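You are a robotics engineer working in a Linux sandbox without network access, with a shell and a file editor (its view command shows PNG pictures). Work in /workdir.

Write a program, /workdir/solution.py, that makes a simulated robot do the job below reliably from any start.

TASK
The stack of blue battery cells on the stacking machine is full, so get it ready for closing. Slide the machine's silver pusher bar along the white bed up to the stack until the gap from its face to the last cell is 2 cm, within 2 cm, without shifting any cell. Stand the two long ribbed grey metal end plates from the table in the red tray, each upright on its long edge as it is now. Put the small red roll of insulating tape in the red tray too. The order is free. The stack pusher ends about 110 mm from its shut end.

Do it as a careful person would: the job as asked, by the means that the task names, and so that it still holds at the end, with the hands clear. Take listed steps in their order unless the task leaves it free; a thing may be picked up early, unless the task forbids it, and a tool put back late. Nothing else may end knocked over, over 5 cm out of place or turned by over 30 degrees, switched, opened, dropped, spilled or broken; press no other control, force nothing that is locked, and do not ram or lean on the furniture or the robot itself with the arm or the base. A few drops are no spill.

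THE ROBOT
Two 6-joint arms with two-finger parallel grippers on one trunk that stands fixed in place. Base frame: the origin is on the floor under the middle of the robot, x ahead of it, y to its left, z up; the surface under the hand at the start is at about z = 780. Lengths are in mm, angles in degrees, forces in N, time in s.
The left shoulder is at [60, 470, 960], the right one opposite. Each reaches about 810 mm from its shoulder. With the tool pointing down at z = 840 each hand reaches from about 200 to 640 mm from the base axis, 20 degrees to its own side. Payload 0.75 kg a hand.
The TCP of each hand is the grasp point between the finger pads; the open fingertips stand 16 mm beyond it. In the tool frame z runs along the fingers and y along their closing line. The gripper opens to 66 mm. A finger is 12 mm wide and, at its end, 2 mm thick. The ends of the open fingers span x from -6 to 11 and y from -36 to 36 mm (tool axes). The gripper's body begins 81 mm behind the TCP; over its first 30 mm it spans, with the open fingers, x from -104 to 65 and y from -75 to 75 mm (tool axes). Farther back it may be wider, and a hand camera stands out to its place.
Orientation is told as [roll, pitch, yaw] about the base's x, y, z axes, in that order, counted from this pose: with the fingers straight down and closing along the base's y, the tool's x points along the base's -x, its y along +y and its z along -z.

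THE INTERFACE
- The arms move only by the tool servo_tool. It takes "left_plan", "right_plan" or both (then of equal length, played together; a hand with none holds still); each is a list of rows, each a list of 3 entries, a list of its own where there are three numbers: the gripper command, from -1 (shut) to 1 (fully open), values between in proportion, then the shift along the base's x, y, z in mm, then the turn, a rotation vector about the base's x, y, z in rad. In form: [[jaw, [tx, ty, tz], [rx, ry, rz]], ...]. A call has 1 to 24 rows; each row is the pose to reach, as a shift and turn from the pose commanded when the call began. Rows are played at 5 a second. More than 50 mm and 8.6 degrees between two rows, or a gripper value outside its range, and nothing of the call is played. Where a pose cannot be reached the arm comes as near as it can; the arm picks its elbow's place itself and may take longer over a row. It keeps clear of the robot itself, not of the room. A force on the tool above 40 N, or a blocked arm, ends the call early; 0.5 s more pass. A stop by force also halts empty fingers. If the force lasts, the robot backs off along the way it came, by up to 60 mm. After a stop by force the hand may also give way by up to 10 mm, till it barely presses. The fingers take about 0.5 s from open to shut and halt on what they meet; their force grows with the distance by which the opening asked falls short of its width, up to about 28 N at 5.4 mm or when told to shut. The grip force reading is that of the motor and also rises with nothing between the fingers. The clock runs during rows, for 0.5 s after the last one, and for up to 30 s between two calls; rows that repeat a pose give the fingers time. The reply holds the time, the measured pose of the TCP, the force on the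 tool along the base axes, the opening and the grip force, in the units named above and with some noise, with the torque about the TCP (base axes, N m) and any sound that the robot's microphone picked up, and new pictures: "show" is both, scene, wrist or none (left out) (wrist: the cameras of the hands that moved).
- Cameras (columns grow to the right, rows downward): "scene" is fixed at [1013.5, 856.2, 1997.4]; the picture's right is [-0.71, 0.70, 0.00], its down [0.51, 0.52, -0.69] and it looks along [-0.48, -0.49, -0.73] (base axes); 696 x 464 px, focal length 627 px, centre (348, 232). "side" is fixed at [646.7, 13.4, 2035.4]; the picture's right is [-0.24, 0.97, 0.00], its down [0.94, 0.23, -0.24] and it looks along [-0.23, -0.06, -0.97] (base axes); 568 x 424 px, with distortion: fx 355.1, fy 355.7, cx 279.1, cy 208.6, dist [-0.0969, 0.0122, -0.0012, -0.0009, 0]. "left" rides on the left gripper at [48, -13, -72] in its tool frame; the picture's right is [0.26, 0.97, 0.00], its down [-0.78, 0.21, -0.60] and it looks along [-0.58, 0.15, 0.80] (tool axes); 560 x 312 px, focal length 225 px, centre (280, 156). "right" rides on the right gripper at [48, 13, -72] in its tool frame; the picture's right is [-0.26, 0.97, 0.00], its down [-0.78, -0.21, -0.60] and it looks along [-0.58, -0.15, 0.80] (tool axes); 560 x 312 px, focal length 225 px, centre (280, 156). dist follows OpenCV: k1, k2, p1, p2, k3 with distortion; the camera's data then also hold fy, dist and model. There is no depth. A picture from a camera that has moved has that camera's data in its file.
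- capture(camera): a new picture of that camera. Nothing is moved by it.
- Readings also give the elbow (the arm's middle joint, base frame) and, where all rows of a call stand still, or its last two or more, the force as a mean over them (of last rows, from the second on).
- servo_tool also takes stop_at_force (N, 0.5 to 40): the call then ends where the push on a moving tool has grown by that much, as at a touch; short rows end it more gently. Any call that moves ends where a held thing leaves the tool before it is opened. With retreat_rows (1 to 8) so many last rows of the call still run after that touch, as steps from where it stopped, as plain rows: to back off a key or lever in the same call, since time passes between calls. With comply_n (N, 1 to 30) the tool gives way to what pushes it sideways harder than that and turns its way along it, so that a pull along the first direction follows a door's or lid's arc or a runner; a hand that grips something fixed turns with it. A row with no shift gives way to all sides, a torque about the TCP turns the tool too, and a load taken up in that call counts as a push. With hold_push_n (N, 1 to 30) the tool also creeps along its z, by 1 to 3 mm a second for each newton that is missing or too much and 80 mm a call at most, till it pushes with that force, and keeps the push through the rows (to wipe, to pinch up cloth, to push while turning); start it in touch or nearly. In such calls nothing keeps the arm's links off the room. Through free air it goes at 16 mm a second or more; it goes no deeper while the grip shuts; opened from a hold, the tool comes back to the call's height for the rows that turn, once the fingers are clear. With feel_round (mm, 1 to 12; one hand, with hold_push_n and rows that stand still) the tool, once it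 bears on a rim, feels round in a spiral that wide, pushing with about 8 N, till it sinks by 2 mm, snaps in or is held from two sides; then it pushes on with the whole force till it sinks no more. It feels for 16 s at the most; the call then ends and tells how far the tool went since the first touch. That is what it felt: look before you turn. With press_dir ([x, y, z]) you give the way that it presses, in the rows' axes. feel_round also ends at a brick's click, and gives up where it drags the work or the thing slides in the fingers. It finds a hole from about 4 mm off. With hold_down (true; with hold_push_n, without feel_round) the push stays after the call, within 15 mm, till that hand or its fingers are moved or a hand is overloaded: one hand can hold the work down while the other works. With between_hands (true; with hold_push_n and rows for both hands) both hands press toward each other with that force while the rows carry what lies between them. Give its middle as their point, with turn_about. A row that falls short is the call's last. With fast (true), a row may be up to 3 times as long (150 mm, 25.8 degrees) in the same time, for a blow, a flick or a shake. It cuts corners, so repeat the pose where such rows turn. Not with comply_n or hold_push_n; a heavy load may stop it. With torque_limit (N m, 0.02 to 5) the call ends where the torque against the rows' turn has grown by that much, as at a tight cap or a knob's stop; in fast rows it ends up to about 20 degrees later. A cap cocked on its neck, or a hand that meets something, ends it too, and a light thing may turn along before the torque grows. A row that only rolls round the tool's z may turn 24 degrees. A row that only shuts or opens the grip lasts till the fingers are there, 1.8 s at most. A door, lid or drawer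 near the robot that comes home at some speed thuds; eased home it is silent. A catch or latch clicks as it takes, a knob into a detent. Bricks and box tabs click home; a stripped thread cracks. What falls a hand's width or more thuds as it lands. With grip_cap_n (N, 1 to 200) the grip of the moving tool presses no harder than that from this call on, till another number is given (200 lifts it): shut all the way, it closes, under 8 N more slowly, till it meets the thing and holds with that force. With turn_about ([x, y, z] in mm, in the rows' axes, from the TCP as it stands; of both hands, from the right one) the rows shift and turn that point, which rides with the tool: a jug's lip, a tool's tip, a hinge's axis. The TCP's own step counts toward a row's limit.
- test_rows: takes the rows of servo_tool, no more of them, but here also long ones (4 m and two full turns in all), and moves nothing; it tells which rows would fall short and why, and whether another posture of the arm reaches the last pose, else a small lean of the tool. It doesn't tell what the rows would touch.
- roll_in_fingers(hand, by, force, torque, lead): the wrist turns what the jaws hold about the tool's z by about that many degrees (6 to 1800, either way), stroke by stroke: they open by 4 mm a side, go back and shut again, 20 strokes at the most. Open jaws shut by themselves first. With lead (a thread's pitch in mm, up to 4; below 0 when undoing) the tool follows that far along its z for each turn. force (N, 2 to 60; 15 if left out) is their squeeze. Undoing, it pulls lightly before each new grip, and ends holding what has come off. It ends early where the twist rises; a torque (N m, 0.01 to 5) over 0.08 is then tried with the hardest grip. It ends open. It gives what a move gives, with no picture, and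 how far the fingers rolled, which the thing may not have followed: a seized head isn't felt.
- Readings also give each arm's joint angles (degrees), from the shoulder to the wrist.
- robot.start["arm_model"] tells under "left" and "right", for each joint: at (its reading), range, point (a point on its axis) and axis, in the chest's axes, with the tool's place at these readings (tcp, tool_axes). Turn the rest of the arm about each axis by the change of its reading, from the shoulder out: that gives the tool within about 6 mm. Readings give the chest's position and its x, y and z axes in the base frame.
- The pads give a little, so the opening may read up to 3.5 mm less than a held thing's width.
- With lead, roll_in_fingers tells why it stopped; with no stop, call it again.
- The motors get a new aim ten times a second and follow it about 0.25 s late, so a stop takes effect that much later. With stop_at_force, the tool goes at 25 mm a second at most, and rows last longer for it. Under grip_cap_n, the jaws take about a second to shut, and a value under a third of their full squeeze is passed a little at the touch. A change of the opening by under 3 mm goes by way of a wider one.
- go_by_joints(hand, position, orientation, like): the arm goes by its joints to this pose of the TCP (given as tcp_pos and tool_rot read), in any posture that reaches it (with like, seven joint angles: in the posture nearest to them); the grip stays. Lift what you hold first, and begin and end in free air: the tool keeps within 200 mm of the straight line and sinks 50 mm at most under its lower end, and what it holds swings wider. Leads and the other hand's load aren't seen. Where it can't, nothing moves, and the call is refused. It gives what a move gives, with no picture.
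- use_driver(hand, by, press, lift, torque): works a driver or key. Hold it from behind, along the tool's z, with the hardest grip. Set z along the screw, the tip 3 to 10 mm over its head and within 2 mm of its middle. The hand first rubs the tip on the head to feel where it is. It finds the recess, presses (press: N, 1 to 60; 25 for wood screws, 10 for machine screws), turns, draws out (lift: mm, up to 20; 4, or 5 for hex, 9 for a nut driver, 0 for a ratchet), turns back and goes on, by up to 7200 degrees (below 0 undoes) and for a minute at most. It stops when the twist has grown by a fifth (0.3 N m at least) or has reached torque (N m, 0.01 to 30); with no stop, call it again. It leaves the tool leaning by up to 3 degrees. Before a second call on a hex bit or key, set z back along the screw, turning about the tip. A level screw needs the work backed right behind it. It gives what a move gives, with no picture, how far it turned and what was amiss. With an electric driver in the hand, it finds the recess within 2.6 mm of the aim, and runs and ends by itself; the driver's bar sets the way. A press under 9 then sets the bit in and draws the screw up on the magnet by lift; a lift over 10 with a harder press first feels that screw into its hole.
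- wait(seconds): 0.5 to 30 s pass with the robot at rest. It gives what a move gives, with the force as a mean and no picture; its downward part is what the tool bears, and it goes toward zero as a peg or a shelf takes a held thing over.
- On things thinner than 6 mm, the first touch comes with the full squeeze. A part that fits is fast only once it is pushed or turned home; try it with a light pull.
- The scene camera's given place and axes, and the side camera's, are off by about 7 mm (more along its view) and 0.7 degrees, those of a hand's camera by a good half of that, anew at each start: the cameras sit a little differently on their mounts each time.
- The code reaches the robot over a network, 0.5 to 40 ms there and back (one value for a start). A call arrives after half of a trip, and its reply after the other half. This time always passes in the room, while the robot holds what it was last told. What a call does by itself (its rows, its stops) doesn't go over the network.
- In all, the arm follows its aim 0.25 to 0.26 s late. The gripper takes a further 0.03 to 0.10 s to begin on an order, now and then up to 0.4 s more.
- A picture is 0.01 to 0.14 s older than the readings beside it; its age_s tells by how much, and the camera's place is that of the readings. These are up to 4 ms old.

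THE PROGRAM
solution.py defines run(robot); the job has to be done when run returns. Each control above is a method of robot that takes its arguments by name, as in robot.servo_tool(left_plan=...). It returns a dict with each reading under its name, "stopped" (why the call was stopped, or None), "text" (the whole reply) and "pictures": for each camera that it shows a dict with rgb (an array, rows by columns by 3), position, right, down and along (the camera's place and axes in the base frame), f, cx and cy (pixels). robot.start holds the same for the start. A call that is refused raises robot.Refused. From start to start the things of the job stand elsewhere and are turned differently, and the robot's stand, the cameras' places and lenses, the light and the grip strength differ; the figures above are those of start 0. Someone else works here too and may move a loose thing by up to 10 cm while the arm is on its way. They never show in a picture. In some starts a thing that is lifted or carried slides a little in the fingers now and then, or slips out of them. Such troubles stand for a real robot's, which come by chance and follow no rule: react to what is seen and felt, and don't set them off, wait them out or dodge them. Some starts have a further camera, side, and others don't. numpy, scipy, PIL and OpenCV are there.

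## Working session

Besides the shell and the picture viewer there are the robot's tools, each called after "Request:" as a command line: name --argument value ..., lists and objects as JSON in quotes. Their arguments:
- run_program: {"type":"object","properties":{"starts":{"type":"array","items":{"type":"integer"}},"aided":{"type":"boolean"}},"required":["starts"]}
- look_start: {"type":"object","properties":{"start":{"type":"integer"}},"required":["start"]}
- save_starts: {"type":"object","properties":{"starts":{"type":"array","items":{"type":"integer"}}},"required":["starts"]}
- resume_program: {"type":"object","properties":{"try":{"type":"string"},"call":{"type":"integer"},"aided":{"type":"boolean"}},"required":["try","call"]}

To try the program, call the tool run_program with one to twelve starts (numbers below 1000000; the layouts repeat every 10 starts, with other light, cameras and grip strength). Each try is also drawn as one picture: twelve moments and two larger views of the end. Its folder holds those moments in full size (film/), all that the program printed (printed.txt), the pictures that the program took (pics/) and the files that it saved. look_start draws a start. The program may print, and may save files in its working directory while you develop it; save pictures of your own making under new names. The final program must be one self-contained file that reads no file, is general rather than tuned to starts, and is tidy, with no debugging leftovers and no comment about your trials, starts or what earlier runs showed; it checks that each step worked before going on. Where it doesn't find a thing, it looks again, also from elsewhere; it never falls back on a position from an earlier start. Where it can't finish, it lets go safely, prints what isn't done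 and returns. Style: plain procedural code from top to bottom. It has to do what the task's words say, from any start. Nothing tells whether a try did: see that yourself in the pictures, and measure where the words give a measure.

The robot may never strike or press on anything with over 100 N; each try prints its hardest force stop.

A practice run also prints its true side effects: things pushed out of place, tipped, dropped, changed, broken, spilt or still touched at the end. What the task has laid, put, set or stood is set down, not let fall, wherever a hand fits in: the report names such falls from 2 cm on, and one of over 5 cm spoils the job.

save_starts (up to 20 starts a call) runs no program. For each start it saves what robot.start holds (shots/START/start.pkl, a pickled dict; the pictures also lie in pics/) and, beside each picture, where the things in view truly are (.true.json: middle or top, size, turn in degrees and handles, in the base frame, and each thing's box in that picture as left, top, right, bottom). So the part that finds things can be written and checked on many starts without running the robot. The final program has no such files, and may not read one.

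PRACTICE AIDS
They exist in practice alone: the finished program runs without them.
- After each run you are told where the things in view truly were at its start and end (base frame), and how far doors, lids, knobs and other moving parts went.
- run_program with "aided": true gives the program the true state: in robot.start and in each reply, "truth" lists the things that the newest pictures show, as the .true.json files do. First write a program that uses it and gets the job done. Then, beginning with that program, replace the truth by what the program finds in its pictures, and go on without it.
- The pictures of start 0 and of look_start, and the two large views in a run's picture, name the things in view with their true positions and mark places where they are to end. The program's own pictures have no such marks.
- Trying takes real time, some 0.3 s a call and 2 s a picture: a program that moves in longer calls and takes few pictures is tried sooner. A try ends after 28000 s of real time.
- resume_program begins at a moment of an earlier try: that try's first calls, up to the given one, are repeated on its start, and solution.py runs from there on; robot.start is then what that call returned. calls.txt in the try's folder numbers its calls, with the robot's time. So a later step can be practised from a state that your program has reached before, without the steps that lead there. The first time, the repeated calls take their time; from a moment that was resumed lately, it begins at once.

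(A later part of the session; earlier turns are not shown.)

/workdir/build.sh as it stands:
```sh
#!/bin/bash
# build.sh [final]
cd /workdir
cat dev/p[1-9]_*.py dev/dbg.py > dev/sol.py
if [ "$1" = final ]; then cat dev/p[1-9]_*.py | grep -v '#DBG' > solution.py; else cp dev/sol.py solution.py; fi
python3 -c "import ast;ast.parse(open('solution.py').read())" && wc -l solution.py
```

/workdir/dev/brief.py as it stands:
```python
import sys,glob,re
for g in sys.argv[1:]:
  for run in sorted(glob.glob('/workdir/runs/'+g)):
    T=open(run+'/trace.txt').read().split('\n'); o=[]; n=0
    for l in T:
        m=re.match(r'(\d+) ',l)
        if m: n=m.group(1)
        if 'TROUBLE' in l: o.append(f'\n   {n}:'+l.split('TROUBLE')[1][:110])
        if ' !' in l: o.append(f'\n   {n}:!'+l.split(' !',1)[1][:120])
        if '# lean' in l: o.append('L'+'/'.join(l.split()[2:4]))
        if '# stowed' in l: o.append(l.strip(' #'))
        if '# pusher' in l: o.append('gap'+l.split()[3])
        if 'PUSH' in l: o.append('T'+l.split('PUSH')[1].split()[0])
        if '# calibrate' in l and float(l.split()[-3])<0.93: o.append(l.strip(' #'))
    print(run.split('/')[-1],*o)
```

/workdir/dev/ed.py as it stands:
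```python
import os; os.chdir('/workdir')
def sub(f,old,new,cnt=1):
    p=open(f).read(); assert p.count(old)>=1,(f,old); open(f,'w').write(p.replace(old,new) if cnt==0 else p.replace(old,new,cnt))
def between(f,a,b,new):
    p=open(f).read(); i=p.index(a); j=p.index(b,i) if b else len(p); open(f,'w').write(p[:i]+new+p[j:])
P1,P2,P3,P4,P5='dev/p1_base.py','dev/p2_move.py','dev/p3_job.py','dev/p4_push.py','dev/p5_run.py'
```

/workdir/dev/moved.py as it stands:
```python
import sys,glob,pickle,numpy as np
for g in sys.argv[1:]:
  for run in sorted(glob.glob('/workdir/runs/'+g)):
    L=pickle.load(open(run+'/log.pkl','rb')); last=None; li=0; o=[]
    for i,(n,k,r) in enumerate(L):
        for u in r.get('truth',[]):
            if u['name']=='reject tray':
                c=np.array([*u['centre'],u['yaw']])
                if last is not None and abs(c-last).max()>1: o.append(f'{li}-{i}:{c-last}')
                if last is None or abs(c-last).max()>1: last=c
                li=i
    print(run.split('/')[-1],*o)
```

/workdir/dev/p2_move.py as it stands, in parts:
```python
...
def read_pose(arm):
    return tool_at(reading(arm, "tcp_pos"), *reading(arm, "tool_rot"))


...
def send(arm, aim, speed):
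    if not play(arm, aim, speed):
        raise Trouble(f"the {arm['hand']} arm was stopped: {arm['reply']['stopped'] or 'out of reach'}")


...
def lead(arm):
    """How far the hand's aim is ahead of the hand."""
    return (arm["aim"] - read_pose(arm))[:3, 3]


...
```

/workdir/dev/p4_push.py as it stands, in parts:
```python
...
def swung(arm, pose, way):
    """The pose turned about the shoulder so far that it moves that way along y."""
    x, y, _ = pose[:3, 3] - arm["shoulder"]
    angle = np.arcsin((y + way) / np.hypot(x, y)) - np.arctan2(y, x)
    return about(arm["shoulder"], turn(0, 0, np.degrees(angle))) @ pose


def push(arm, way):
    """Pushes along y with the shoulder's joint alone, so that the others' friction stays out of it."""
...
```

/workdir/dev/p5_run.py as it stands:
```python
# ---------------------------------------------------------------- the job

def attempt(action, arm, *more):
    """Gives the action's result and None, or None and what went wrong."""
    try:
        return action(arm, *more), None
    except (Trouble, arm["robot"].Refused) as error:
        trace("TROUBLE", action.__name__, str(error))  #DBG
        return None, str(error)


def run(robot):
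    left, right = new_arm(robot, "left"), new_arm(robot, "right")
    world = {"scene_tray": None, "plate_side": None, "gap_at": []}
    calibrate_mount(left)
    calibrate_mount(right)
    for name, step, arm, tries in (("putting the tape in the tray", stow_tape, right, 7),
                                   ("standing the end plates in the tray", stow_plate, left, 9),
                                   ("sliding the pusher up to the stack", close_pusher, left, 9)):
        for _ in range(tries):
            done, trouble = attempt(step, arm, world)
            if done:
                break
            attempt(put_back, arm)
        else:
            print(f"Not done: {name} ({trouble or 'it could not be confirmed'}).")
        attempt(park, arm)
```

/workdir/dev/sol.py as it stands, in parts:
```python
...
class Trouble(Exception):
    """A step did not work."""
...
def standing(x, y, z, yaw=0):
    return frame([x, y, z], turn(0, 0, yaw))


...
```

```bash
cd /workdir; python3 dev/brief.py '009*'; python3 dev/moved.py '009*'; awk '/# stack/{f=1} f' runs/009_start28/trace.txt | grep -v "o6[56]\.[0-9]$\|#" | sed 's/ l t[0-9]* d\[[^]]*\]//; s/ r\[[^]]*\]//; s/PIC.*PUSH/PUSH/; s/!stopped.*/STOP/; s/  */ /g' | tr '\n' ';' | cut -c1-3300
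```

```text
009_start21 stowed L0.17/-1.44 L-0.01/-0.73 L0.48/2.45 stowed [0.76 8.4 3.0] L0.31/-1.45 L0.04/-1.85 L0.36/2.68 stowed [0.63 8.3 2.7] [1.3 66.3 3.3] T-150.0 gap147.0 T-78.5 gap75.9 T-20.2 gap19.8
009_start22 
   11: stow_tape the tape has moved stowed L0.97/-5.84 L0.28/-2.06 L0.78/2.57 stowed [-2.2 12.3 2.8] L0.30/-0.60 L0.26/-1.47 L0.75/2.40 stowed [-1.9 69.4 3.6] [-1.5 11.7 3.0] T-150.0 gap150.2 T-79.9 gap80.2 T-18.8 gap19.2
009_start24 
   12: stow_tape the tape has moved calibrate right [386.5 108.5 777.9 172.2 1.5 -4.4 0.27] 0.91 0.94 13 stowed L-0.02/-1.07 L-0.57/-4.02 L-0.53/0.98 stowed [5.4 10.4 3.2] L-0.79/-4.60 L-0.23/-1.11 L-0.60/-0.43 stowed [6.4 10.5 3.2] [7.1 70.9 3.4] T-150.0 gap141.3 T-150.0 gap151.2 T-78.8 gap78.4 T-21.3 gap22.1
009_start28 stowed L-1.33/-1.46 L-1.23/-4.27 L1.03/1.00 stowed [2.7 8.2 1.9] L-1.26/-3.99 L-1.26/-3.59 L0.88/0.71 stowed [0.85 66.1 2.5] [2.3 8.3 2.2] T-150.0 gap153.4 T-84.9 gap87.9 
   226: close_pusher the pusher does not slide T-67.5 gap69.7 
   246:!stopped in row 12 (left hand): the held thing left the tool; the commanded pose is now the measured one 
   248: close_pusher the pusher does not slide T-51.9 gap53.1 
   269: close_pusher the pusher does not slide T-39.3 gap40.9 T-25.4 gap26.2
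009_start29 stowed L-1.19/-2.67 L-0.85/-2.83 L0.80/2.02 stowed [-0.17 11.9 2.2] L-1.23/-1.31 L-0.99/-3.72 L0.52/0.47 stowed [-0.21 8.8 2.4] [0.16 64.2 3.1] T-150.0 gap149.8 T-81.0 gap80.7 
   225: close_pusher the pusher does not slide T-38.0 gap37.7 T-22.5 gap23.8
009_start35 stowed L-0.19/-0.46 L-0.13/-1.87 L-1.22/1.11 stowed [0.81 13.5 3.3] L-1.13/-6.47 L-0.03/-1.09 L-1.01/1.48 calibrate left [421.2 58.0 778.2 175.5 -2.5 2.0 1.8] 0.92 0.91 13 stowed [1.5 13.4 3.1] [5.7 71.7 3.5] T-150.0 gap150.6 T-150.0 gap150.7 T-83.5 gap83.9 T-20.6 gap23.2
009_start21
009_start22
009_start24
009_start28
009_start29
009_start35
190 p[677.3 296.3 951.6] F[-12 3 0] o6.0;191 p[677.7 299.5 950.9] F[-9 2 2] o12.2;192 p[675.9 293 951.5] F[-10 8 1] o12.7;193 p[676 292.2 951.1] F[5 5 5] o13.2;194 p[676.1 291.2 951.2] F[14 8 6] o14.0;195 p[672.4 281.2 950.7] F[ 0 16 1] o14.0;196 p[666.8 265 949.9] F[-2 18 0] o14.0;197 p[662.1 251 949.8] F[ 3 16 1] o14.0;198 p[657.1 237.7 949.5] F[ 4 14 4] o14.0;199 p[654.8 232.3 949.0] F[15 8 3] o14.1;200 p[653.2 228.5 949.0] F[ 7 14 2] o14.1;201 p[652.6 226.9 948.8] F[ 0 16 1] o14.1;202 p[653.1 227.6 948.4] F[-5 2 4] o13.1;203 p[653 228.6 948.2] F[-12 8 0] o16.9;204 p[640.4 227.5 1001.1] F[ 7 -5 -6] o17.3;206 p[460.9 125.1 1073.9] F[-2 3 -9] o65.8 PUSH -84.9;215 p[688.6 231.7 951.3] F[-6 1 1] o5.8;216 p[689.1 233.6 950.9] F[-13 7 0] o11.9;217 p[687.1 228.4 951.2] F[0 4 2] o12.3;218 p[686.1 227.7 950.6] F[0 9 3] o13.0;219 p[686.1 227.1 950.5] F[10 9 3] o13.9;220 p[683.1 220.1 950.3] F[10 11 2] o14.4;221 p[679.6 211.5 949.8] F[14 12 2] o14.4;222 p[679.5 211 949.7] F[22 14 4] o14.4;223 p[679.3 210.7 949.5] F[20 20 3] o14.4;224 p[679.2 211.1 948.9] F[-10 5 0] o12.1;225 p[679.5 212.2 948.8] F[-7 4 2] o16.0;226 p[668.4 210.3 1000.7] F[ 0 0 -9] o16.1;228 p[421.8 92.6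 1073.5] F[ 2 -1 -8] o66.0 PUSH -67.5;237 p[678.8 214.4 950.2] F[-14 9 0] o6.0;238 p[679.4 217.3 949.6] F[ 4 -2 3] o11.9;239 p[676.5 211 949.4] F[2 2 3] o12.4;240 p[675 210.2 948.5] F[-6 11 2] o13.0;241 p[674.8 209.7 948.6] F[18 4 7] o13.0;242 p[671.8 204.8 948.2] F[-13 27 0] o12.9;243 p[669.1 197.6 948.2] F[-11 30 0] o12.9;244 p[668.2 195.9 948.2] F[ 4 23 1] o12.9;245 p[668.1 195.2 948.1] F[ 9 26 2] o12.5;246 p[668.1 195.7 947.0] F[ 8 -4 2] o11.9 STOP;247 p[668.5 196.7 947.2] F[-2 3 -1] o15.6;248 p[656.9 194.9 1004.1] F[ 1 1 -9] o16.0;250 p[425.7 92.8 1085.5] F[ 0 0 -9] o66.2 PUSH -51.9;257 p[673 198.6 950.8] F[ 4 -6 6] o6.0;258 p[673.2 201.2 950.0] F[-19 12 -1] o12.3;259 p[670.4 195.5 950.0] F[-13 11 0] o12.6;260 p[670.4 194.3 950.5] F[-2 11 3] o13.3;261 p[670.2 193.9 950.4] F[ 2 14 0] o14.3;262 p[666.8 186 949.7] F[ 4 17 1] o14.3;263 p[665.7 183.7 949.9] F[ 9 17 2] o14.0;264 p[665.6 183.4 949.8] F[16 15 4] o14.0;265 p[665.5 183 949.8] F[21 17 5] o14.0;266 p[665.5 182.6 949.7] F[27 15 6] o14.0;267 p[665.2 182.6 949.4] F[-13 9 -1] o12.4;268 p[665.6 183.9 949.3] F[-3 3 2] o16.4;269 p[653.8 182.1 999.5] F[ 0 1 -9] o16.0;271 p[423.8 89.7 1084.1] F[ 1 0 -9] o65.7 PUSH -39.3;280 p[668 186.1 951.4] F[-10 6 0] o6.0;281 p[668.8 189.2 950.8] F[-6 3 1] o12.3;282 p[665.6 183.1 950.5] F[-20 14 -2] o12.2;283 p[665.3 182.8 950.4] F[-5 9 2] o12.5;284 p[664.8 182.2 950.7] F[-1 11 1] o13.0;285 p[664.7 181.8 950.7] F[9 8 3] o13.3;286 p[664.4 181.2 950.5] F[-8 22 -1] o13.8;287 p[663.2 177.3 950.5] F[ 1 16 2] o14.3;288 p[660.6 172.7 950.3] F[-9 26 -2] o14.3;289 p[657.8 167.1 950.0] F[ 5 14 3] o14.3;290 p[658.5 168.1 949.6] F[-1 1 4] o12.9;291 p[658.6 168.2 949.6] F[-4 2 4] o16.7;292 p[646.9 166.8 999.7] F[ 1 1 -8] o17.0;294 p[424.8 91.6 1082.7] F[ 1 -1 -8] o65.7 PUSH -25.4;
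```

View /workdir/runs/009_start28/film.png

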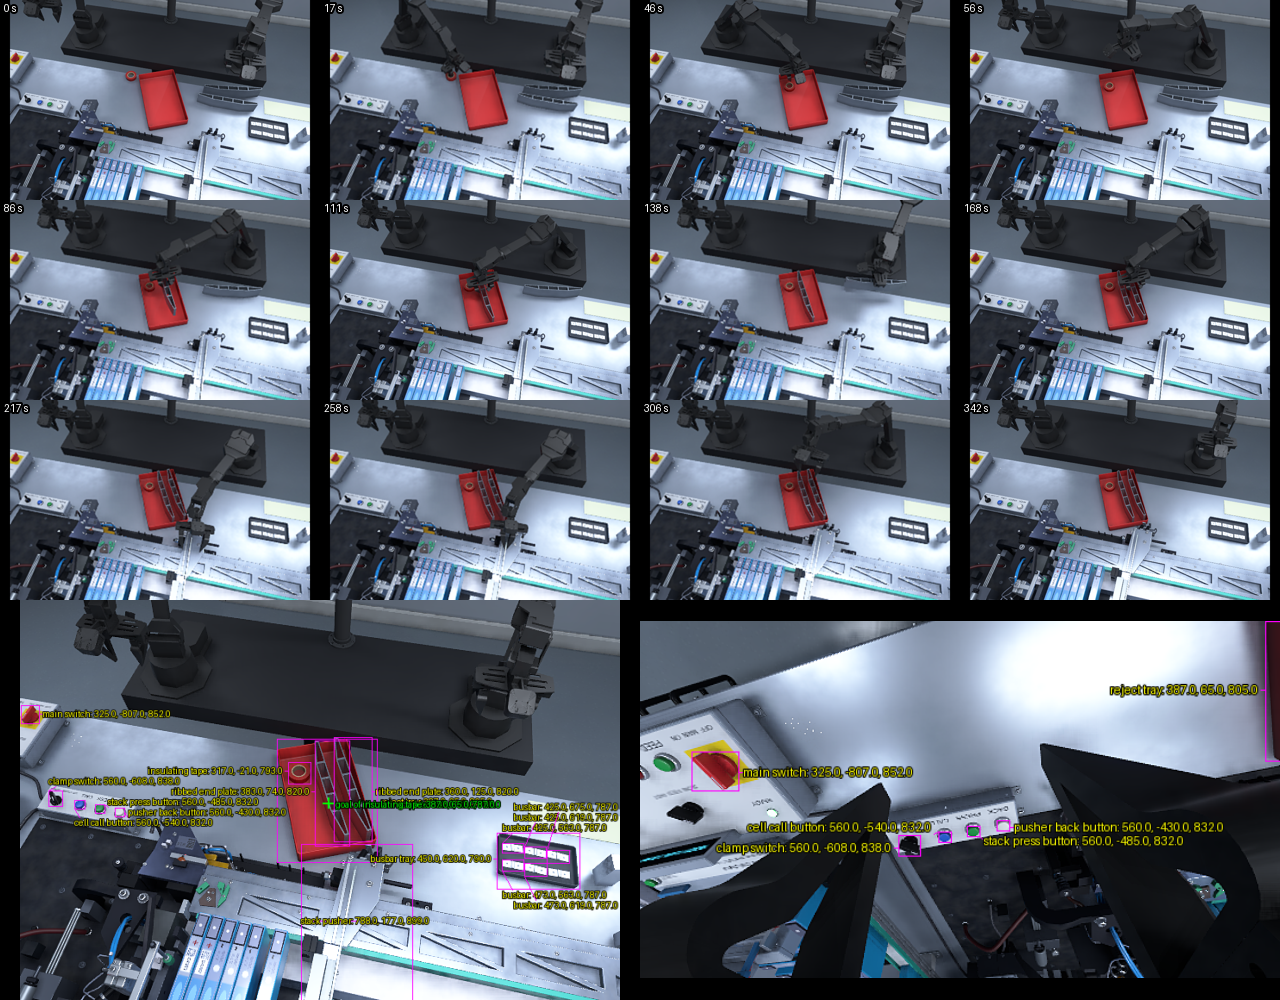

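```bash
cd /workdir/dev && python3 - <<'E'
from ed import *
between(P4,'def push(','def close_pusher','''def push(arm, way):
    """Pushes along y by swinging the arm, which keeps the friction of its other joints out of it.

    The finger has to slide along the fin for that. Where it sticks, the arm stretches instead.
    """
    goal, sense = read_pose(arm)[1, 3] + way, np.sign(way)
    for _ in range(30):
        rest, ahead = (goal - read_pose(arm)[1, 3]) * sense, lead(arm) * sense
        if rest < 2:
            return
        if ahead[1] < 50:
            send(arm, swung(arm, arm["aim"], sense * np.clip(rest / 2, 3, 12)), 0.2)
        elif ahead[0] > 0:
            send(arm, standing(-5 * sense, 0, 0) @ arm["aim"], 0.2)
        else:
            break
    raise Trouble("the pusher does not slide")


''')
E
cd ..; ./build.sh
```

```text
1028 solution.py
```

Request:
run_program --starts '[28,29,46,47,53,60,71,82]' --aided true

```text
start 28: the program ran to its end; ended at 446 s after 345 calls; force stops 1, the hardest at 40 N; side effects: end plate tipped; end plate was dropped, not set down; ribbed end plate was let fall 6 cm into its place; picture: runs/010_start28/film.png
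truly, at the start (base frame, mm): stack pusher middle [788.0, 301.0, 899.0], slid to -150.0 (shut 90.0, open -500.0); ribbed end plate middle [274.0, 424.0, 816.0], turned 8.0 degrees; reject tray middle [387.0, 65.0, 805.0], turned -156.0 degrees; ribbed end plate middle [353.0, 400.0, 816.0], turned 0.0 degrees; insulating tape middle [265.0, -142.0, 789.0], turned 1.0 degrees; busbar middle [425.0, 563.0, 787.0], turned -87.0 degrees; busbar middle [473.0, 563.0, 787.0], turned -91.0 degrees; busbar middle [425.0, 619.0, 787.0], turned -93.0 degrees; busbar tray middle [450.0, 620.0, 790.0], turned -90.0 degrees; busbar middle [473.0, 619.0, 787.0], turned -94.0 degrees; stack press button middle [560.0, -485.0, 832.0], slid to -0.0 (shut 0.0, open 5.0); pusher back button middle [560.0, -430.0, 832.0], slid to -0.0 (shut 0.0, open 5.0); cell call button middle [560.0, -540.0, 832.0], slid to -0.0 (shut 0.0, open 5.0); clamp switch middle [560.0, -608.0, 838.0], turned to -45.0 degrees (shut -45.0, open 45.0); busbar middle [425.0, 675.0, 787.0], turned -94.0 degrees
truly, at the end (base frame, mm): stack pusher middle [788.0, 173.0, 899.0], slid to -21.7 (shut 90.0, open -500.0); ribbed end plate middle [319.0, 424.0, 793.0], turned -171.0 degrees; reject tray middle [387.0, 65.0, 805.0], turned -156.0 degrees; ribbed end plate middle [383.0, 74.0, 820.0], turned -63.0 degrees; insulating tape middle [315.0, -23.0, 793.0], turned -15.0 degrees; busbar middle [425.0, 563.0, 787.0], turned -87.0 degrees; pusher back button middle [560.0, -430.0, 832.0], slid to -0.0 (shut 0.0, open 5.0); stack press button middle [560.0, -485.0, 832.0], slid to -0.0 (shut 0.0, open 5.0); cell call button middle [560.0, -540.0, 832.0], slid to -0.0 (shut 0.0, open 5.0); busbar middle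 [473.0, 563.0, 787.0], turned -91.0 degrees; busbar middle [425.0, 619.0, 787.0], turned -93.0 degrees; busbar tray middle [450.0, 620.0, 790.0], turned -90.0 degrees; clamp switch middle [560.0, -608.0, 838.0], turned to -45.0 degrees (shut -45.0, open 45.0); busbar middle [473.0, 619.0, 787.0], turned -94.0 degrees; busbar middle [425.0, 675.0, 787.0], turned -94.0 degrees; busbar middle [473.0, 675.0, 787.0], turned -89.0 degrees
truly, parts that move: stack pusher slides from 90 (shut) to -500 (open) mm: -150 at the start, -150.2 to -21.7 on the way, -21.7 at the end; stack press button slides from 0 (shut) to 5 (open) mm: -0 at the start, -0 to -0 on the way, -0 at the end; pusher back button slides from 0 (shut) to 5 (open) mm: -0 at the start, -0 to -0 on the way, -0 at the end; cell call button slides from 0 (shut) to 5 (open) mm: -0 at the start, -0 to -0 on the way, -0 at the end; clamp switch turns from -45 (shut) to 45 (open) degrees: -45 at the start, -45 to -45 on the way, -45 at the end; middle cupboard right door turns from 0 (shut) to 110 (open) degrees: 0 at the start, 0 to 0 on the way, 0 at the end; main switch turns from -90 (shut) to 0 (open) degrees: 0 at the start, 0 to 0 on the way, 0 at the end; middle cupboard left door turns from 0 (shut) to 110 (open) degrees: 0 at the start, 0 to 0 on the way, 0 at the end
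Not done: standing the end plates in the tray (no upright end plate is found on the table).

start 29: the program ran to its end; ended at 251 s after 229 calls; force stops 0; side effects: none; picture: runs/010_start29/film.png
truly, at the start (base frame, mm): stack pusher middle [788.0, 301.0, 899.0], slid to -150.0 (shut 90.0, open -500.0); ribbed end plate middle [274.0, 387.0, 816.0], turned -177.0 degrees; reject tray middle [404.0, 22.0, 805.0], turned 19.0 degrees; ribbed end plate middle [354.0, 354.0, 816.0], turned -11.0 degrees; insulating tape middle [367.0, -217.0, 789.0], turned 77.0 degrees; stack press button middle [560.0, -485.0, 832.0], slid to -0.0 (shut 0.0, open 5.0); pusher back button middle [560.0, -430.0, 832.0], slid to -0.0 (shut 0.0, open 5.0); cell call button middle [560.0, -540.0, 832.0], slid to -0.0 (shut 0.0, open 5.0); clamp switch middle [560.0, -608.0, 838.0], turned to -45.0 degrees (shut -45.0, open 45.0)
truly, at the end (base frame, mm): stack pusher middle [788.0, 170.0, 899.0], slid to -19.4 (shut 90.0, open -500.0); ribbed end plate middle [380.0, 87.0, 820.0], turned 108.0 degrees; reject tray middle [404.0, 22.0, 805.0], turned 19.0 degrees; ribbed end plate middle [397.0, 36.0, 820.0], turned -72.0 degrees; insulating tape middle [326.0, -61.0, 793.0], turned 64.0 degrees; busbar middle [425.0, 563.0, 787.0], turned -87.0 degrees; pusher back button middle [560.0, -430.0, 832.0], slid to -0.0 (shut 0.0, open 5.0); busbar middle [473.0, 563.0, 787.0], turned -91.0 degrees; stack press button middle [560.0, -485.0, 832.0], slid to -0.0 (shut 0.0, open 5.0); busbar middle [425.0, 619.0, 787.0], turned -93.0 degrees; cell call button middle [560.0, -540.0, 832.0], slid to -0.0 (shut 0.0, open 5.0); busbar tray middle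 [450.0, 620.0, 790.0], turned -90.0 degrees; busbar middle [473.0, 619.0, 787.0], turned -94.0 degrees; clamp switch middle [560.0, -608.0, 838.0], turned to -45.0 degrees (shut -45.0, open 45.0); busbar middle [425.0, 675.0, 787.0], turned -94.0 degrees; busbar middle [473.0, 675.0, 787.0], turned -89.0 degrees
truly, parts that move: stack pusher slides from 90 (shut) to -500 (open) mm: -150 at the start, -150 to -19.4 on the way, -19.4 at the end; stack press button slides from 0 (shut) to 5 (open) mm: -0 at the start, -0 to -0 on the way, -0 at the end; pusher back button slides from 0 (shut) to 5 (open) mm: -0 at the start, -0 to -0 on the way, -0 at the end; cell call button slides from 0 (shut) to 5 (open) mm: -0 at the start, -0 to -0 on the way, -0 at the end; clamp switch turns from -45 (shut) to 45 (open) degrees: -45 at the start, -45 to -45 on the way, -45 at the end; middle cupboard left door turns from 0 (shut) to 110 (open) degrees: 0 at the start, 0 to 0 on the way, 0 at the end; hold-down clamp slides from 0 (shut) to 10 (open) mm: -0 at the start, -0 to -0 on the way, -0 at the end

start 46: the program ran to its end; ended at 243 s after 223 calls; force stops 0; side effects: none; picture: runs/010_start46/film.png
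truly, at the start (base frame, mm): stack pusher middle [788.0, 301.0, 899.0], slid to -150.0 (shut 90.0, open -500.0); ribbed end plate middle [274.0, 456.0, 816.0], turned -4.0 degrees; reject tray middle [371.0, 45.0, 805.0], turned 173.0 degrees; ribbed end plate middle [353.0, 410.0, 816.0], turned 1.0 degrees; insulating tape middle [333.0, -157.0, 789.0], turned 129.0 degrees; busbar middle [425.0, 563.0, 787.0], turned -87.0 degrees; busbar middle [473.0, 563.0, 787.0], turned -91.0 degrees; stack press button middle [560.0, -485.0, 832.0], slid to -0.0 (shut 0.0, open 5.0); pusher back button middle [560.0, -430.0, 832.0], slid to -0.0 (shut 0.0, open 5.0); cell call button middle [560.0, -540.0, 832.0], slid to -0.0 (shut 0.0, open 5.0); busbar middle [425.0, 619.0, 787.0], turned -93.0 degrees; busbar tray middle [450.0, 620.0, 790.0], turned -90.0 degrees; clamp switch middle [560.0, -608.0, 838.0], turned to -45.0 degrees (shut -45.0, open 45.0); busbar middle [473.0, 619.0, 787.0], turned -94.0 degrees
truly, at the end (base frame, mm): stack pusher middle [788.0, 170.0, 899.0], slid to -19.0 (shut 90.0, open -500.0); ribbed end plate middle [379.0, 115.0, 820.0], turned 80.0 degrees; reject tray middle [371.0, 45.0, 805.0], turned 173.0 degrees; ribbed end plate middle [370.0, 58.0, 820.0], turned 81.0 degrees; insulating tape middle [267.0, 3.0, 793.0], turned 158.0 degrees; busbar middle [425.0, 563.0, 787.0], turned -87.0 degrees; pusher back button middle [560.0, -430.0, 832.0], slid to -0.0 (shut 0.0, open 5.0); stack press button middle [560.0, -485.0, 832.0], slid to -0.0 (shut 0.0, open 5.0); busbar middle [473.0, 563.0, 787.0], turned -91.0 degrees; busbar middle [425.0, 619.0, 787.0], turned -93.0 degrees; cell call button middle [560.0, -540.0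, 832.0], slid to -0.0 (shut 0.0, open 5.0); busbar tray middle [450.0, 620.0, 790.0], turned -90.0 degrees; busbar middle [473.0, 619.0, 787.0], turned -94.0 degrees; clamp switch middle [560.0, -608.0, 838.0], turned to -45.0 degrees (shut -45.0, open 45.0); busbar middle [425.0, 675.0, 787.0], turned -94.0 degrees; busbar middle [473.0, 675.0, 787.0], turned -89.0 degrees
truly, parts that move: stack pusher slides from 90 (shut) to -500 (open) mm: -150 at the start, -150 to -19 on the way, -19 at the end; stack press button slides from 0 (shut) to 5 (open) mm: -0 at the start, -0 to -0 on the way, -0 at the end; pusher back button slides from 0 (shut) to 5 (open) mm: -0 at the start, -0 to -0 on the way, -0 at the end; cell call button slides from 0 (shut) to 5 (open) mm: -0 at the start, -0 to -0 on the way, -0 at the end; clamp switch turns from -45 (shut) to 45 (open) degrees: -45 at the start, -45 to -45 on the way, -45 at the end; middle cupboard left door turns from 0 (shut) to 110 (open) degrees: 0 at the start, 0 to 0 on the way, 0 at the end; hold-down clamp slides from 0 (shut) to 10 (open) mm: -0 at the start, -0 to -0 on the way, -0 at the end

start 47: the program ran to its end; ended at 246 s after 228 calls; force stops 0; side effects: none; picture: runs/010_start47/film.png
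truly, at the start (base frame, mm): stack pusher middle [788.0, 301.0, 899.0], slid to -150.0 (shut 90.0, open -500.0); ribbed end plate middle [283.0, 400.0, 816.0], turned 0.0 degrees; reject tray middle [400.0, 52.0, 805.0], turned 165.0 degrees; ribbed end plate middle [353.0, 400.0, 816.0], turned 0.0 degrees; insulating tape middle [287.0, -191.0, 789.0], turned 50.0 degrees
truly, at the end (base frame, mm): stack pusher middle [788.0, 173.0, 899.0], slid to -22.4 (shut 90.0, open -500.0); ribbed end plate middle [418.0, 118.0, 820.0], turned 76.0 degrees; reject tray middle [400.0, 52.0, 805.0], turned 165.0 degrees; ribbed end plate middle [401.0, 63.0, 820.0], turned 76.0 degrees; insulating tape middle [339.0, 16.0, 793.0], turned 75.0 degrees; busbar middle [425.0, 563.0, 787.0], turned -87.0 degrees; pusher back button middle [560.0, -430.0, 832.0], slid to -0.0 (shut 0.0, open 5.0); busbar middle [473.0, 563.0, 787.0], turned -91.0 degrees; stack press button middle [560.0, -485.0, 832.0], slid to -0.0 (shut 0.0, open 5.0); busbar middle [425.0, 619.0, 787.0], turned -93.0 degrees; cell call button middle [560.0, -540.0, 832.0], slid to -0.0 (shut 0.0, open 5.0); busbar tray middle [450.0, 620.0, 790.0], turned -90.0 degrees; busbar middle [473.0, 619.0, 787.0], turned -94.0 degrees; clamp switch middle [560.0, -608.0, 838.0], turned to -45.0 degrees (shut -45.0, open 45.0); busbar middle [425.0, 675.0, 787.0], turned -94.0 degrees; busbar middle [473.0, 675.0, 787.0], turned -89.0 degrees
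truly, parts that move: stack pusher slides from 90 (shut) to -500 (open) mm: -150 at the start, -150.1 to -22.4 on the way, -22.4 at the end; pusher back button slides from 0 (shut) to 5 (open) mm: -0 at the start, -0 to -0 on the way, -0 at the end; stack press button slides from 0 (shut) to 5 (open) mm: -0 at the start, -0 to -0 on the way, -0 at the end; cell call button slides from 0 (shut) to 5 (open) mm: -0 at the start, -0 to -0 on the way, -0 at the end; clamp switch turns from -45 (shut) to 45 (open) degrees: -45 at the start, -45 to -45 on the way, -45 at the end; hold-down clamp slides from 0 (shut) to 10 (open) mm: -0 at the start, -0 to -0 on the way, -0 at the end

start 53: the program ran to its end; ended at 257 s after 230 calls; force stops 0; side effects: none; picture: runs/010_start53/film.png
truly, at the start (base frame, mm): stack pusher middle [788.0, 301.0, 899.0], slid to -150.0 (shut 90.0, open -500.0); ribbed end plate middle [283.0, 400.0, 816.0], turned 0.0 degrees; reject tray middle [393.0, 94.0, 805.0], turned -171.0 degrees; ribbed end plate middle [441.0, 383.0, 816.0], turned -140.0 degrees; insulating tape middle [361.0, -123.0, 789.0], turned -130.0 degrees; stack press button middle [560.0, -485.0, 832.0], slid to -0.0 (shut 0.0, open 5.0); pusher back button middle [560.0, -430.0, 832.0], slid to -0.0 (shut 0.0, open 5.0); cell call button middle [560.0, -540.0, 832.0], slid to -0.0 (shut 0.0, open 5.0); clamp switch middle [560.0, -608.0, 838.0], turned to -45.0 degrees (shut -45.0, open 45.0)
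truly, at the end (base frame, mm): stack pusher middle [788.0, 169.0, 899.0], slid to -17.5 (shut 90.0, open -500.0); ribbed end plate middle [382.0, 157.0, 820.0], turned 98.0 degrees; reject tray middle [393.0, 94.0, 805.0], turned -172.0 degrees; ribbed end plate middle [389.0, 102.0, 820.0], turned -82.0 degrees; insulating tape middle [348.0, 36.0, 793.0], turned -89.0 degrees; busbar middle [425.0, 563.0, 787.0], turned -87.0 degrees; pusher back button middle [560.0, -430.0, 832.0], slid to -0.0 (shut 0.0, open 5.0); stack press button middle [560.0, -485.0, 832.0], slid to -0.0 (shut 0.0, open 5.0); busbar middle [473.0, 563.0, 787.0], turned -91.0 degrees; busbar middle [425.0, 619.0, 787.0], turned -93.0 degrees; cell call button middle [560.0, -540.0, 832.0], slid to -0.0 (shut 0.0, open 5.0); busbar tray middle [450.0, 620.0, 790.0], turned -90.0 degrees; busbar middle [473.0, 619.0, 787.0], turned -94.0 degrees; clamp switch middle [560.0, -608.0, 838.0], turned to -45.0 degrees (shut -45.0, open 45.0); busbar middle [425.0, 675.0, 787.0], turned -94.0 degrees; busbar middle [473.0, 675.0, 787.0], turned -89.0 degrees
truly, parts that move: stack pusher slides from 90 (shut) to -500 (open) mm: -150 at the start, -150.1 to -17.5 on the way, -17.5 at the end; stack press button slides from 0 (shut) to 5 (open) mm: -0 at the start, -0 to -0 on the way, -0 at the end; pusher back button slides from 0 (shut) to 5 (open) mm: -0 at the start, -0 to -0 on the way, -0 at the end; cell call button slides from 0 (shut) to 5 (open) mm: -0 at the start, -0 to -0 on the way, -0 at the end; clamp switch turns from -45 (shut) to 45 (open) degrees: -45 at the start, -45 to -45 on the way, -45 at the end; middle cupboard left door turns from 0 (shut) to 110 (open) degrees: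 0 at the start, 0 to 0 on the way, 0 at the end; hold-down clamp slides from 0 (shut) to 10 (open) mm: -0 at the start, -0 to -0 on the way, -0 at the end

start 60: the program ran to its end; ended at 245 s after 224 calls; force stops 0; side effects: none; picture: runs/010_start60/film.png
truly, at the start (base frame, mm): stack pusher middle [788.0, 301.0, 899.0], slid to -150.0 (shut 90.0, open -500.0); ribbed end plate middle [274.0, 424.0, 816.0], turned 6.0 degrees; reject tray middle [395.0, 106.0, 805.0], turned 172.0 degrees; ribbed end plate middle [353.0, 400.0, 816.0], turned 0.0 degrees; insulating tape middle [390.0, -147.0, 789.0], turned 17.0 degrees; stack press button middle [560.0, -485.0, 832.0], slid to -0.0 (shut 0.0, open 5.0); pusher back button middle [560.0, -430.0, 832.0], slid to -0.0 (shut 0.0, open 5.0); cell call button middle [560.0, -540.0, 832.0], slid to -0.0 (shut 0.0, open 5.0); clamp switch middle [560.0, -608.0, 838.0], turned to -45.0 degrees (shut -45.0, open 45.0)
truly, at the end (base frame, mm): stack pusher middle [788.0, 167.0, 899.0], slid to -16.4 (shut 90.0, open -500.0); ribbed end plate middle [402.0, 173.0, 820.0], turned 78.0 degrees; reject tray middle [395.0, 106.0, 805.0], turned 172.0 degrees; ribbed end plate middle [394.0, 118.0, 820.0], turned 78.0 degrees; insulating tape middle [287.0, 69.0, 793.0], turned 51.0 degrees; busbar middle [425.0, 563.0, 787.0], turned -87.0 degrees; pusher back button middle [560.0, -430.0, 832.0], slid to -0.0 (shut 0.0, open 5.0); busbar middle [473.0, 563.0, 787.0], turned -91.0 degrees; stack press button middle [560.0, -485.0, 832.0], slid to -0.0 (shut 0.0, open 5.0); busbar middle [425.0, 619.0, 787.0], turned -93.0 degrees; cell call button middle [560.0, -540.0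, 832.0], slid to -0.0 (shut 0.0, open 5.0); busbar tray middle [450.0, 620.0, 790.0], turned -90.0 degrees; busbar middle [473.0, 619.0, 787.0], turned -94.0 degrees; clamp switch middle [560.0, -608.0, 838.0], turned to -45.0 degrees (shut -45.0, open 45.0); busbar middle [425.0, 675.0, 787.0], turned -94.0 degrees; busbar middle [473.0, 675.0, 787.0], turned -89.0 degrees
truly, parts that move: stack pusher slides from 90 (shut) to -500 (open) mm: -150 at the start, -150 to -16.4 on the way, -16.4 at the end; stack press button slides from 0 (shut) to 5 (open) mm: -0 at the start, -0 to -0 on the way, -0 at the end; pusher back button slides from 0 (shut) to 5 (open) mm: -0 at the start, -0 to -0 on the way, -0 at the end; cell call button slides from 0 (shut) to 5 (open) mm: -0 at the start, -0 to -0 on the way, -0 at the end; clamp switch turns from -45 (shut) to 45 (open) degrees: -45 at the start, -45 to -45 on the way, -45 at the end; hold-down clamp slides from 0 (shut) to 10 (open) mm: -0 at the start, -0 to -0 on the way, -0 at the end

start 71: the program ran to its end; ended at 248 s after 228 calls; force stops 0; side effects: none; picture: runs/010_start71/film.png
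truly, at the start (base frame, mm): stack pusher middle [788.0, 301.0, 899.0], slid to -150.0 (shut 90.0, open -500.0); ribbed end plate middle [283.0, 400.0, 816.0], turned 0.0 degrees; reject tray middle [345.0, 70.0, 805.0], turned -90.0 degrees; ribbed end plate middle [353.0, 400.0, 816.0], turned 0.0 degrees; insulating tape middle [364.0, -160.0, 789.0], turned -127.0 degrees; stack press button middle [560.0, -485.0, 832.0], slid to -0.0 (shut 0.0, open 5.0); pusher back button middle [560.0, -430.0, 832.0], slid to -0.0 (shut 0.0, open 5.0); cell call button middle [560.0, -540.0, 832.0], slid to -0.0 (shut 0.0, open 5.0); clamp switch middle [560.0, -608.0, 838.0], turned to -45.0 degrees (shut -45.0, open 45.0)
truly, at the end (base frame, mm): stack pusher middle [788.0, 170.0, 899.0], slid to -19.1 (shut 90.0, open -500.0); ribbed end plate middle [277.0, 70.0, 820.0], turned -2.0 degrees; reject tray middle [345.0, 70.0, 805.0], turned -90.0 degrees; ribbed end plate middle [332.0, 72.0, 820.0], turned -1.0 degrees; insulating tape middle [397.0, 19.0, 793.0], turned -171.0 degrees; busbar middle [425.0, 563.0, 787.0], turned -87.0 degrees; pusher back button middle [560.0, -430.0, 832.0], slid to -0.0 (shut 0.0, open 5.0); busbar middle [473.0, 563.0, 787.0], turned -91.0 degrees; stack press button middle [560.0, -485.0, 832.0], slid to -0.0 (shut 0.0, open 5.0); busbar middle [425.0, 619.0, 787.0], turned -93.0 degrees; cell call button middle [560.0, -540.0, 832.0], slid to -0.0 (shut 0.0, open 5.0); busbar tray middle [450.0, 620.0, 790.0], turned -90.0 degrees; busbar middle [473.0, 619.0, 787.0], turned -94.0 degrees; clamp switch middle [560.0, -608.0, 838.0], turned to -45.0 degrees (shut -45.0, open 45.0); busbar middle [425.0, 675.0, 787.0],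 turned -94.0 degrees; busbar middle [473.0, 675.0, 787.0], turned -89.0 degrees
truly, parts that move: stack pusher slides from 90 (shut) to -500 (open) mm: -150 at the start, -150 to -19.1 on the way, -19.1 at the end; stack press button slides from 0 (shut) to 5 (open) mm: -0 at the start, -0 to -0 on the way, -0 at the end; pusher back button slides from 0 (shut) to 5 (open) mm: -0 at the start, -0 to -0 on the way, -0 at the end; cell call button slides from 0 (shut) to 5 (open) mm: -0 at the start, -0 to -0 on the way, -0 at the end; clamp switch turns from -45 (shut) to 45 (open) degrees: -45 at the start, -45 to -45 on the way, -45 at the end; hold-down clamp slides from 0 (shut) to 10 (open) mm: -0 at the start, -0 to -0 on the way, -0 at the end

start 82: the program ran to its end; ended at 261 s after 236 calls; force stops 0; side effects: none; picture: runs/010_start82/film.png
truly, at the start (base frame, mm): stack pusher middle [788.0, 301.0, 899.0], slid to -150.0 (shut 90.0, open -500.0); ribbed end plate middle [283.0, 400.0, 816.0], turned 0.0 degrees; reject tray middle [345.0, 70.0, 805.0], turned -90.0 degrees; ribbed end plate middle [336.0, 416.0, 816.0], turned 174.0 degrees; insulating tape middle [355.0, -207.0, 789.0], turned 117.0 degrees; stack press button middle [560.0, -485.0, 832.0], slid to -0.0 (shut 0.0, open 5.0); pusher back button middle [560.0, -430.0, 832.0], slid to -0.0 (shut 0.0, open 5.0); cell call button middle [560.0, -540.0, 832.0], slid to -0.0 (shut 0.0, open 5.0); clamp switch middle [560.0, -608.0, 838.0], turned to -45.0 degrees (shut -45.0, open 45.0)
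truly, at the end (base frame, mm): stack pusher middle [788.0, 170.0, 899.0], slid to -19.0 (shut 90.0, open -500.0); ribbed end plate middle [273.0, 68.0, 820.0], turned 0.0 degrees; reject tray middle [345.0, 70.0, 805.0], turned -90.0 degrees; ribbed end plate middle [333.0, 70.0, 820.0], turned 179.0 degrees; insulating tape middle [397.0, -29.0, 793.0], turned 120.0 degrees; busbar middle [425.0, 563.0, 787.0], turned -87.0 degrees; pusher back button middle [560.0, -430.0, 832.0], slid to -0.0 (shut 0.0, open 5.0); busbar middle [473.0, 563.0, 787.0], turned -91.0 degrees; stack press button middle [560.0, -485.0, 832.0], slid to -0.0 (shut 0.0, open 5.0); busbar middle [425.0, 619.0, 787.0], turned -93.0 degrees; cell call button middle [560.0, -540.0, 832.0], slid to -0.0 (shut 0.0, open 5.0); busbar tray middle [450.0, 620.0, 790.0], turned -90.0 degrees; busbar middle [473.0, 619.0, 787.0], turned -94.0 degrees; clamp switch middle [560.0, -608.0, 838.0], turned to -45.0 degrees (shut -45.0, open 45.0); busbar middle [425.0, 675.0, 787.0], turned -94.0 degrees; busbar middle [473.0, 675.0, 787.0], turned -89.0 degrees
truly, parts that move: stack pusher slides from 90 (shut) to -500 (open) mm: -150 at the start, -150 to -19 on the way, -19 at the end; stack press button slides from 0 (shut) to 5 (open) mm: -0 at the start, -0 to -0 on the way, -0 at the end; pusher back button slides from 0 (shut) to 5 (open) mm: -0 at the start, -0 to -0 on the way, -0 at the end; cell call button slides from 0 (shut) to 5 (open) mm: -0 at the start, -0 to -0 on the way, -0 at the end; clamp switch turns from -45 (shut) to 45 (open) degrees: -45 at the start, -45 to -45 on the way, -45 at the end; middle cupboard right door turns from 0 (shut) to 110 (open) degrees: 0 at the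 start, 0 to 0 on the way, 0 at the end; middle cupboard left door turns from 0 (shut) to 110 (open) degrees: 0 at the start, 0 to 0 on the way, 0 at the end; hold-down clamp slides from 0 (shut) to 10 (open) mm: -0 at the start, -0 to -0 on the way, -0 at the end
```

```bash
cd /workdir && python3 dev/brief.py '010*' | sed 's/stowed[^L]*//g; s/ L[-0-9./]*//g' | cut -c1-170 | head -40; n=$(grep -n "plate way" runs/010_start28/trace.txt | sed -n 2p | cut -d: -f1); sed -n "$n,+48p" runs/010_start28/trace.txt | cut -c1-220
```

```text
010_start28 
   11: stow_tape the tape has moved 
   154:!stopped in row 1 (left hand): the held thing left the tool; the commanded pose is now the measured one 
   154: stow_plate the left arm was stopped: stopped in row 1 (left hand): the held thing left the tool; the commande 
   171: stow_plate no upright end plate is found on the table 
   187: stow_plate no upright end plate is found on the table 
   203: stow_plate no upright end plate is found on the table 
   219: stow_plate no upright end plate is found on the table 
   235: stow_plate no upright end plate is found on the table 
   251: stow_plate no upright end plate is found on the table 
   267: stow_plate no upright end plate is found on the table T-150.0 gap153.2 T-85.2 gap87.0 
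   315:!stopped in row 1 (left hand): the force on the tool passed its limit at 40 N (the readings are from after the stop); the 
   318: close_pusher the left arm was stopped: stopped in row 1 (left hand): the force on the tool passed its limit a T-48.5 gap50.2 T-21.7 gap23.5
010_start29 
010_start46 calibrate left [368.7 49.1 780.2 172.9 -0.38 -2.6 -2.2] 0.88 0.91 16 
010_start47 
010_start53 
010_start60 
010_start71 
010_start82 
   11: stow_tape the tape has moved 
   # plate way (0, 0)
136 l t132 d[-25 -42 -157.0] p[274.8 425.8 940.9] r[0.70 2.8 -84.0] F[ 5 -2  4] o65.8
137 l t133 d[0 0 -45.0] p[275.8 424.8 897.5] r[1.3 2.2 -83.6] F[ 0 -1  8] o41.6
138 l t134 d[0 0 0] p[275.6 424.4 896.5] r[1.2 2.2 -83.6] F[ 0 -2  8] o41.6 PIC TRUE plate [274.0, 424.0, 816.0] 8.0 0
   # plate? [277.3 426.6 778.5 -85.6 0.63] [276.2 426.1 779.2 -85.3 -0.11 -0.07 -0.00] 0.96 0.66
139 l t135 d[1 -0 -10.0] p[276.8 425.2 887.4] r[1.4 2.1 -86.0] F[ 1 -2  7] o41.6
140 l t136 d[-0 -1 -11.0] p[276.6 425.4 876.3] r[1.3 2.1 -86.0] F[2 1 8] o41.6
141 l t137 d[-0 -1 -10.0] p[276.3 424.3 865.2] r[1.4 2.1 -86.0] F[2 0 8] o41.6
142 l t138 d[0 -0 -10.0] p[276.9 423.6 855.7] r[1.3 2.1 -86.1] F[1 1 8] o41.6
143 l t139 d[-1 0 -10.0] p[276.1 423.9 845.5] r[1.4 2.1 -86.2] F[ 2 -3  8] o41.6
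144 l t140 d[0 0 -10.0] p[276.1 423.8 835.3] r[1.4 2.2 -86.1] F[2 0 9] o41.6
145 l t141 d[0 0 0] p[275.9 423.9 835.0] r[1.3 2.2 -86.1] F[-2 -1 11] o25.9
146 l t141 d[0 0 0] p[275.9 423.9 834.9] r[1.3 2.2 -86.1] F[-1  0 11] o25.9 PIC TRUE plate [275.0, 424.0, 816.0] 8.0 0
   # hold [-1.4 0.24 -2.2 0.05 -0.30 0.73] 0.92 1
   # held at [276.3 424.7 817.0] -86.00 0.33
147 l t142 d[0 0 8.0] p[270.5 425.5 835.3] r[-0.20 2.7 -86.2] F[  2  -1 -13] o25.9
148 l t143 d[6 -1 15.0] p[273.5 426.1 846.1] r[-1.2 3.1 -86.3] F[  0  -2 -17] o25.7
149 l t144 d[3 -2 4.0] p[276.1 425.4 849.8] r[-1.1 3.1 -86.3] F[  1   1 -18] o25.7
150 l t145 d[0 -1 0] p[276.6 423.7 850.5] r[-1.1 3.1 -86.3] F[  1   1 -17] o25.7
151 l t146 d[0 0 0] p[276.9 423.6 850.7] r[-1 3.1 -86.3] F[  0   0 -16] o25.7 PIC TRUE plate [275.0, 423.0, 832.0] 8.0 2
   # hold [0.34 -0.01 -0.07 0.36 -0.43 -0.43] 0.93 1
   # held at [276.4 424.8 832.9] -85.65 2.79
152 l t147 d[-1 0 24.0] p[276.2 422.5 873.7] r[-1.2 3.2 -86.1] F[  1   2 -17] o25.7
153 l t148 d[0 2 25.0] p[278.8 423.3 900.3] r[-0.70 3 -86.2] F[  1  -2 -12] o0.0
154 l t149 d[-2 1 23.0] p[280.6 422.6 903.3] r[-0.20 2.7 -86.2] F[ 1 -1  6] o0.0 !stopped in row 1 (left hand): the held thing left the tool; the commanded pose is now the measured one
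   # TROUBLE stow_plate the left arm was stopped: stopped in row 1 (left hand): the held thing left the tool; the commanded pose is now the measured one
155 capture {'camera': 'scene'}
   # watch [379.5 49.9 779.2 23.9 0.96] [379.5 49.9 779.2 23.9 0.96]
156 capture {'camera': 'scene'}
   # watch [379.5 49.9 779.2 23.9 0.96] [379.5 49.9 779.2 23.9 0.96]
157 l t150 d[-0 -0 19.0] p[276.1 424.2 913.0] r[-2 3.4 -86.3] F[  0  -1 -11] o0.0
158 l t152 d[24 -334 132.0] p[305.8 90.6 1050.0] r[3.6 15.2 -54.0] F[-13  20  -9] o65.9
159 l t153 d[0 0 0] p[306.5 89 1050.6] r[3.5 15.1 -53.8] F[-14  24 -12] o65.9 PIC TRUE plate [383.0, 74.0, 820.0] -63.0 0
160 capture {'camera': 'scene'}
   # watch [379.5 49.9 779.2 23.9 0.96] [379.5 49.9 779.2 23.9 0.96]
   # calibrate left [387.8 61.3 778.3 23.8 -1.2 2.9 1.8] 1.00 0.72 21
161 capture {'camera': 'scene'}
   # watch [379.5 49.9 779.2 23.9 0.96] [379.5 49.9 779.2 23.9 0.96]
   # plate? [383.8 69.3 782.3 205.8 0.60] [386.7 69.8 780.7 206.7 -0.08 -0.41 -0.00] 1.00 0.73
   # plate? [339.8 47.3 782.3 27.8 0.55] [339.3 47.0 781.8 26.9 -0.01 -0.18 0.00] 0.79 0.73
   # plate? [429.8 93.3 782.3 207.8 0.52] [431.1 93.2 781.7 206.8 -0.03 -0.16 0.00] 0.82 0.63
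   # tape [317.8 -28.7 782.3 0.00 0.98] [316.1 -27.1 782.2 -0.00 -0.00 0.05 0.00] 1.00 1.00
   # stowed [2.4 8.2 2.4]
162 l t157 d[-2 380 37.0] p[305.9 465.6 1086.0] r[-0.30 23.4 -91.6] F[12 -6  7] o65.9
163 l t158 d[0 0 0] p[305.8 467 1085.9] r[-0.30 23.4 -91.6] F[12 -6  8] o65.9 PIC TRUE plate [319.0, 424.0, 793.0] -171.0 90
164 l t163 d[38 -87 -0] p[337.8 383.3 1088.1] r[3.6 19.5 -1.3] F[-14   5  -7] o65.9
165 l t164 d[0 0 0] p[338.1 383 1088.1] r[3.5 19.5 -1.2] F[-14   4  -6] o65.9 PIC TRUE plate [319.0, 424.0, 793.0] -171.0 90
166 l t168 d[44 60 0] p[387.8 439.6 1081.0] r[0.30 23.6 -71.6] F[16 -6  7] o65.9
167 l t168 d[0 0 0] p[387.9 439.7 1080.8] r[0.30 23.6 -71.7] F[17 -7  6] o65.9 PIC TRUE plate [319.0, 424.0, 793.0] -171.0 90
```

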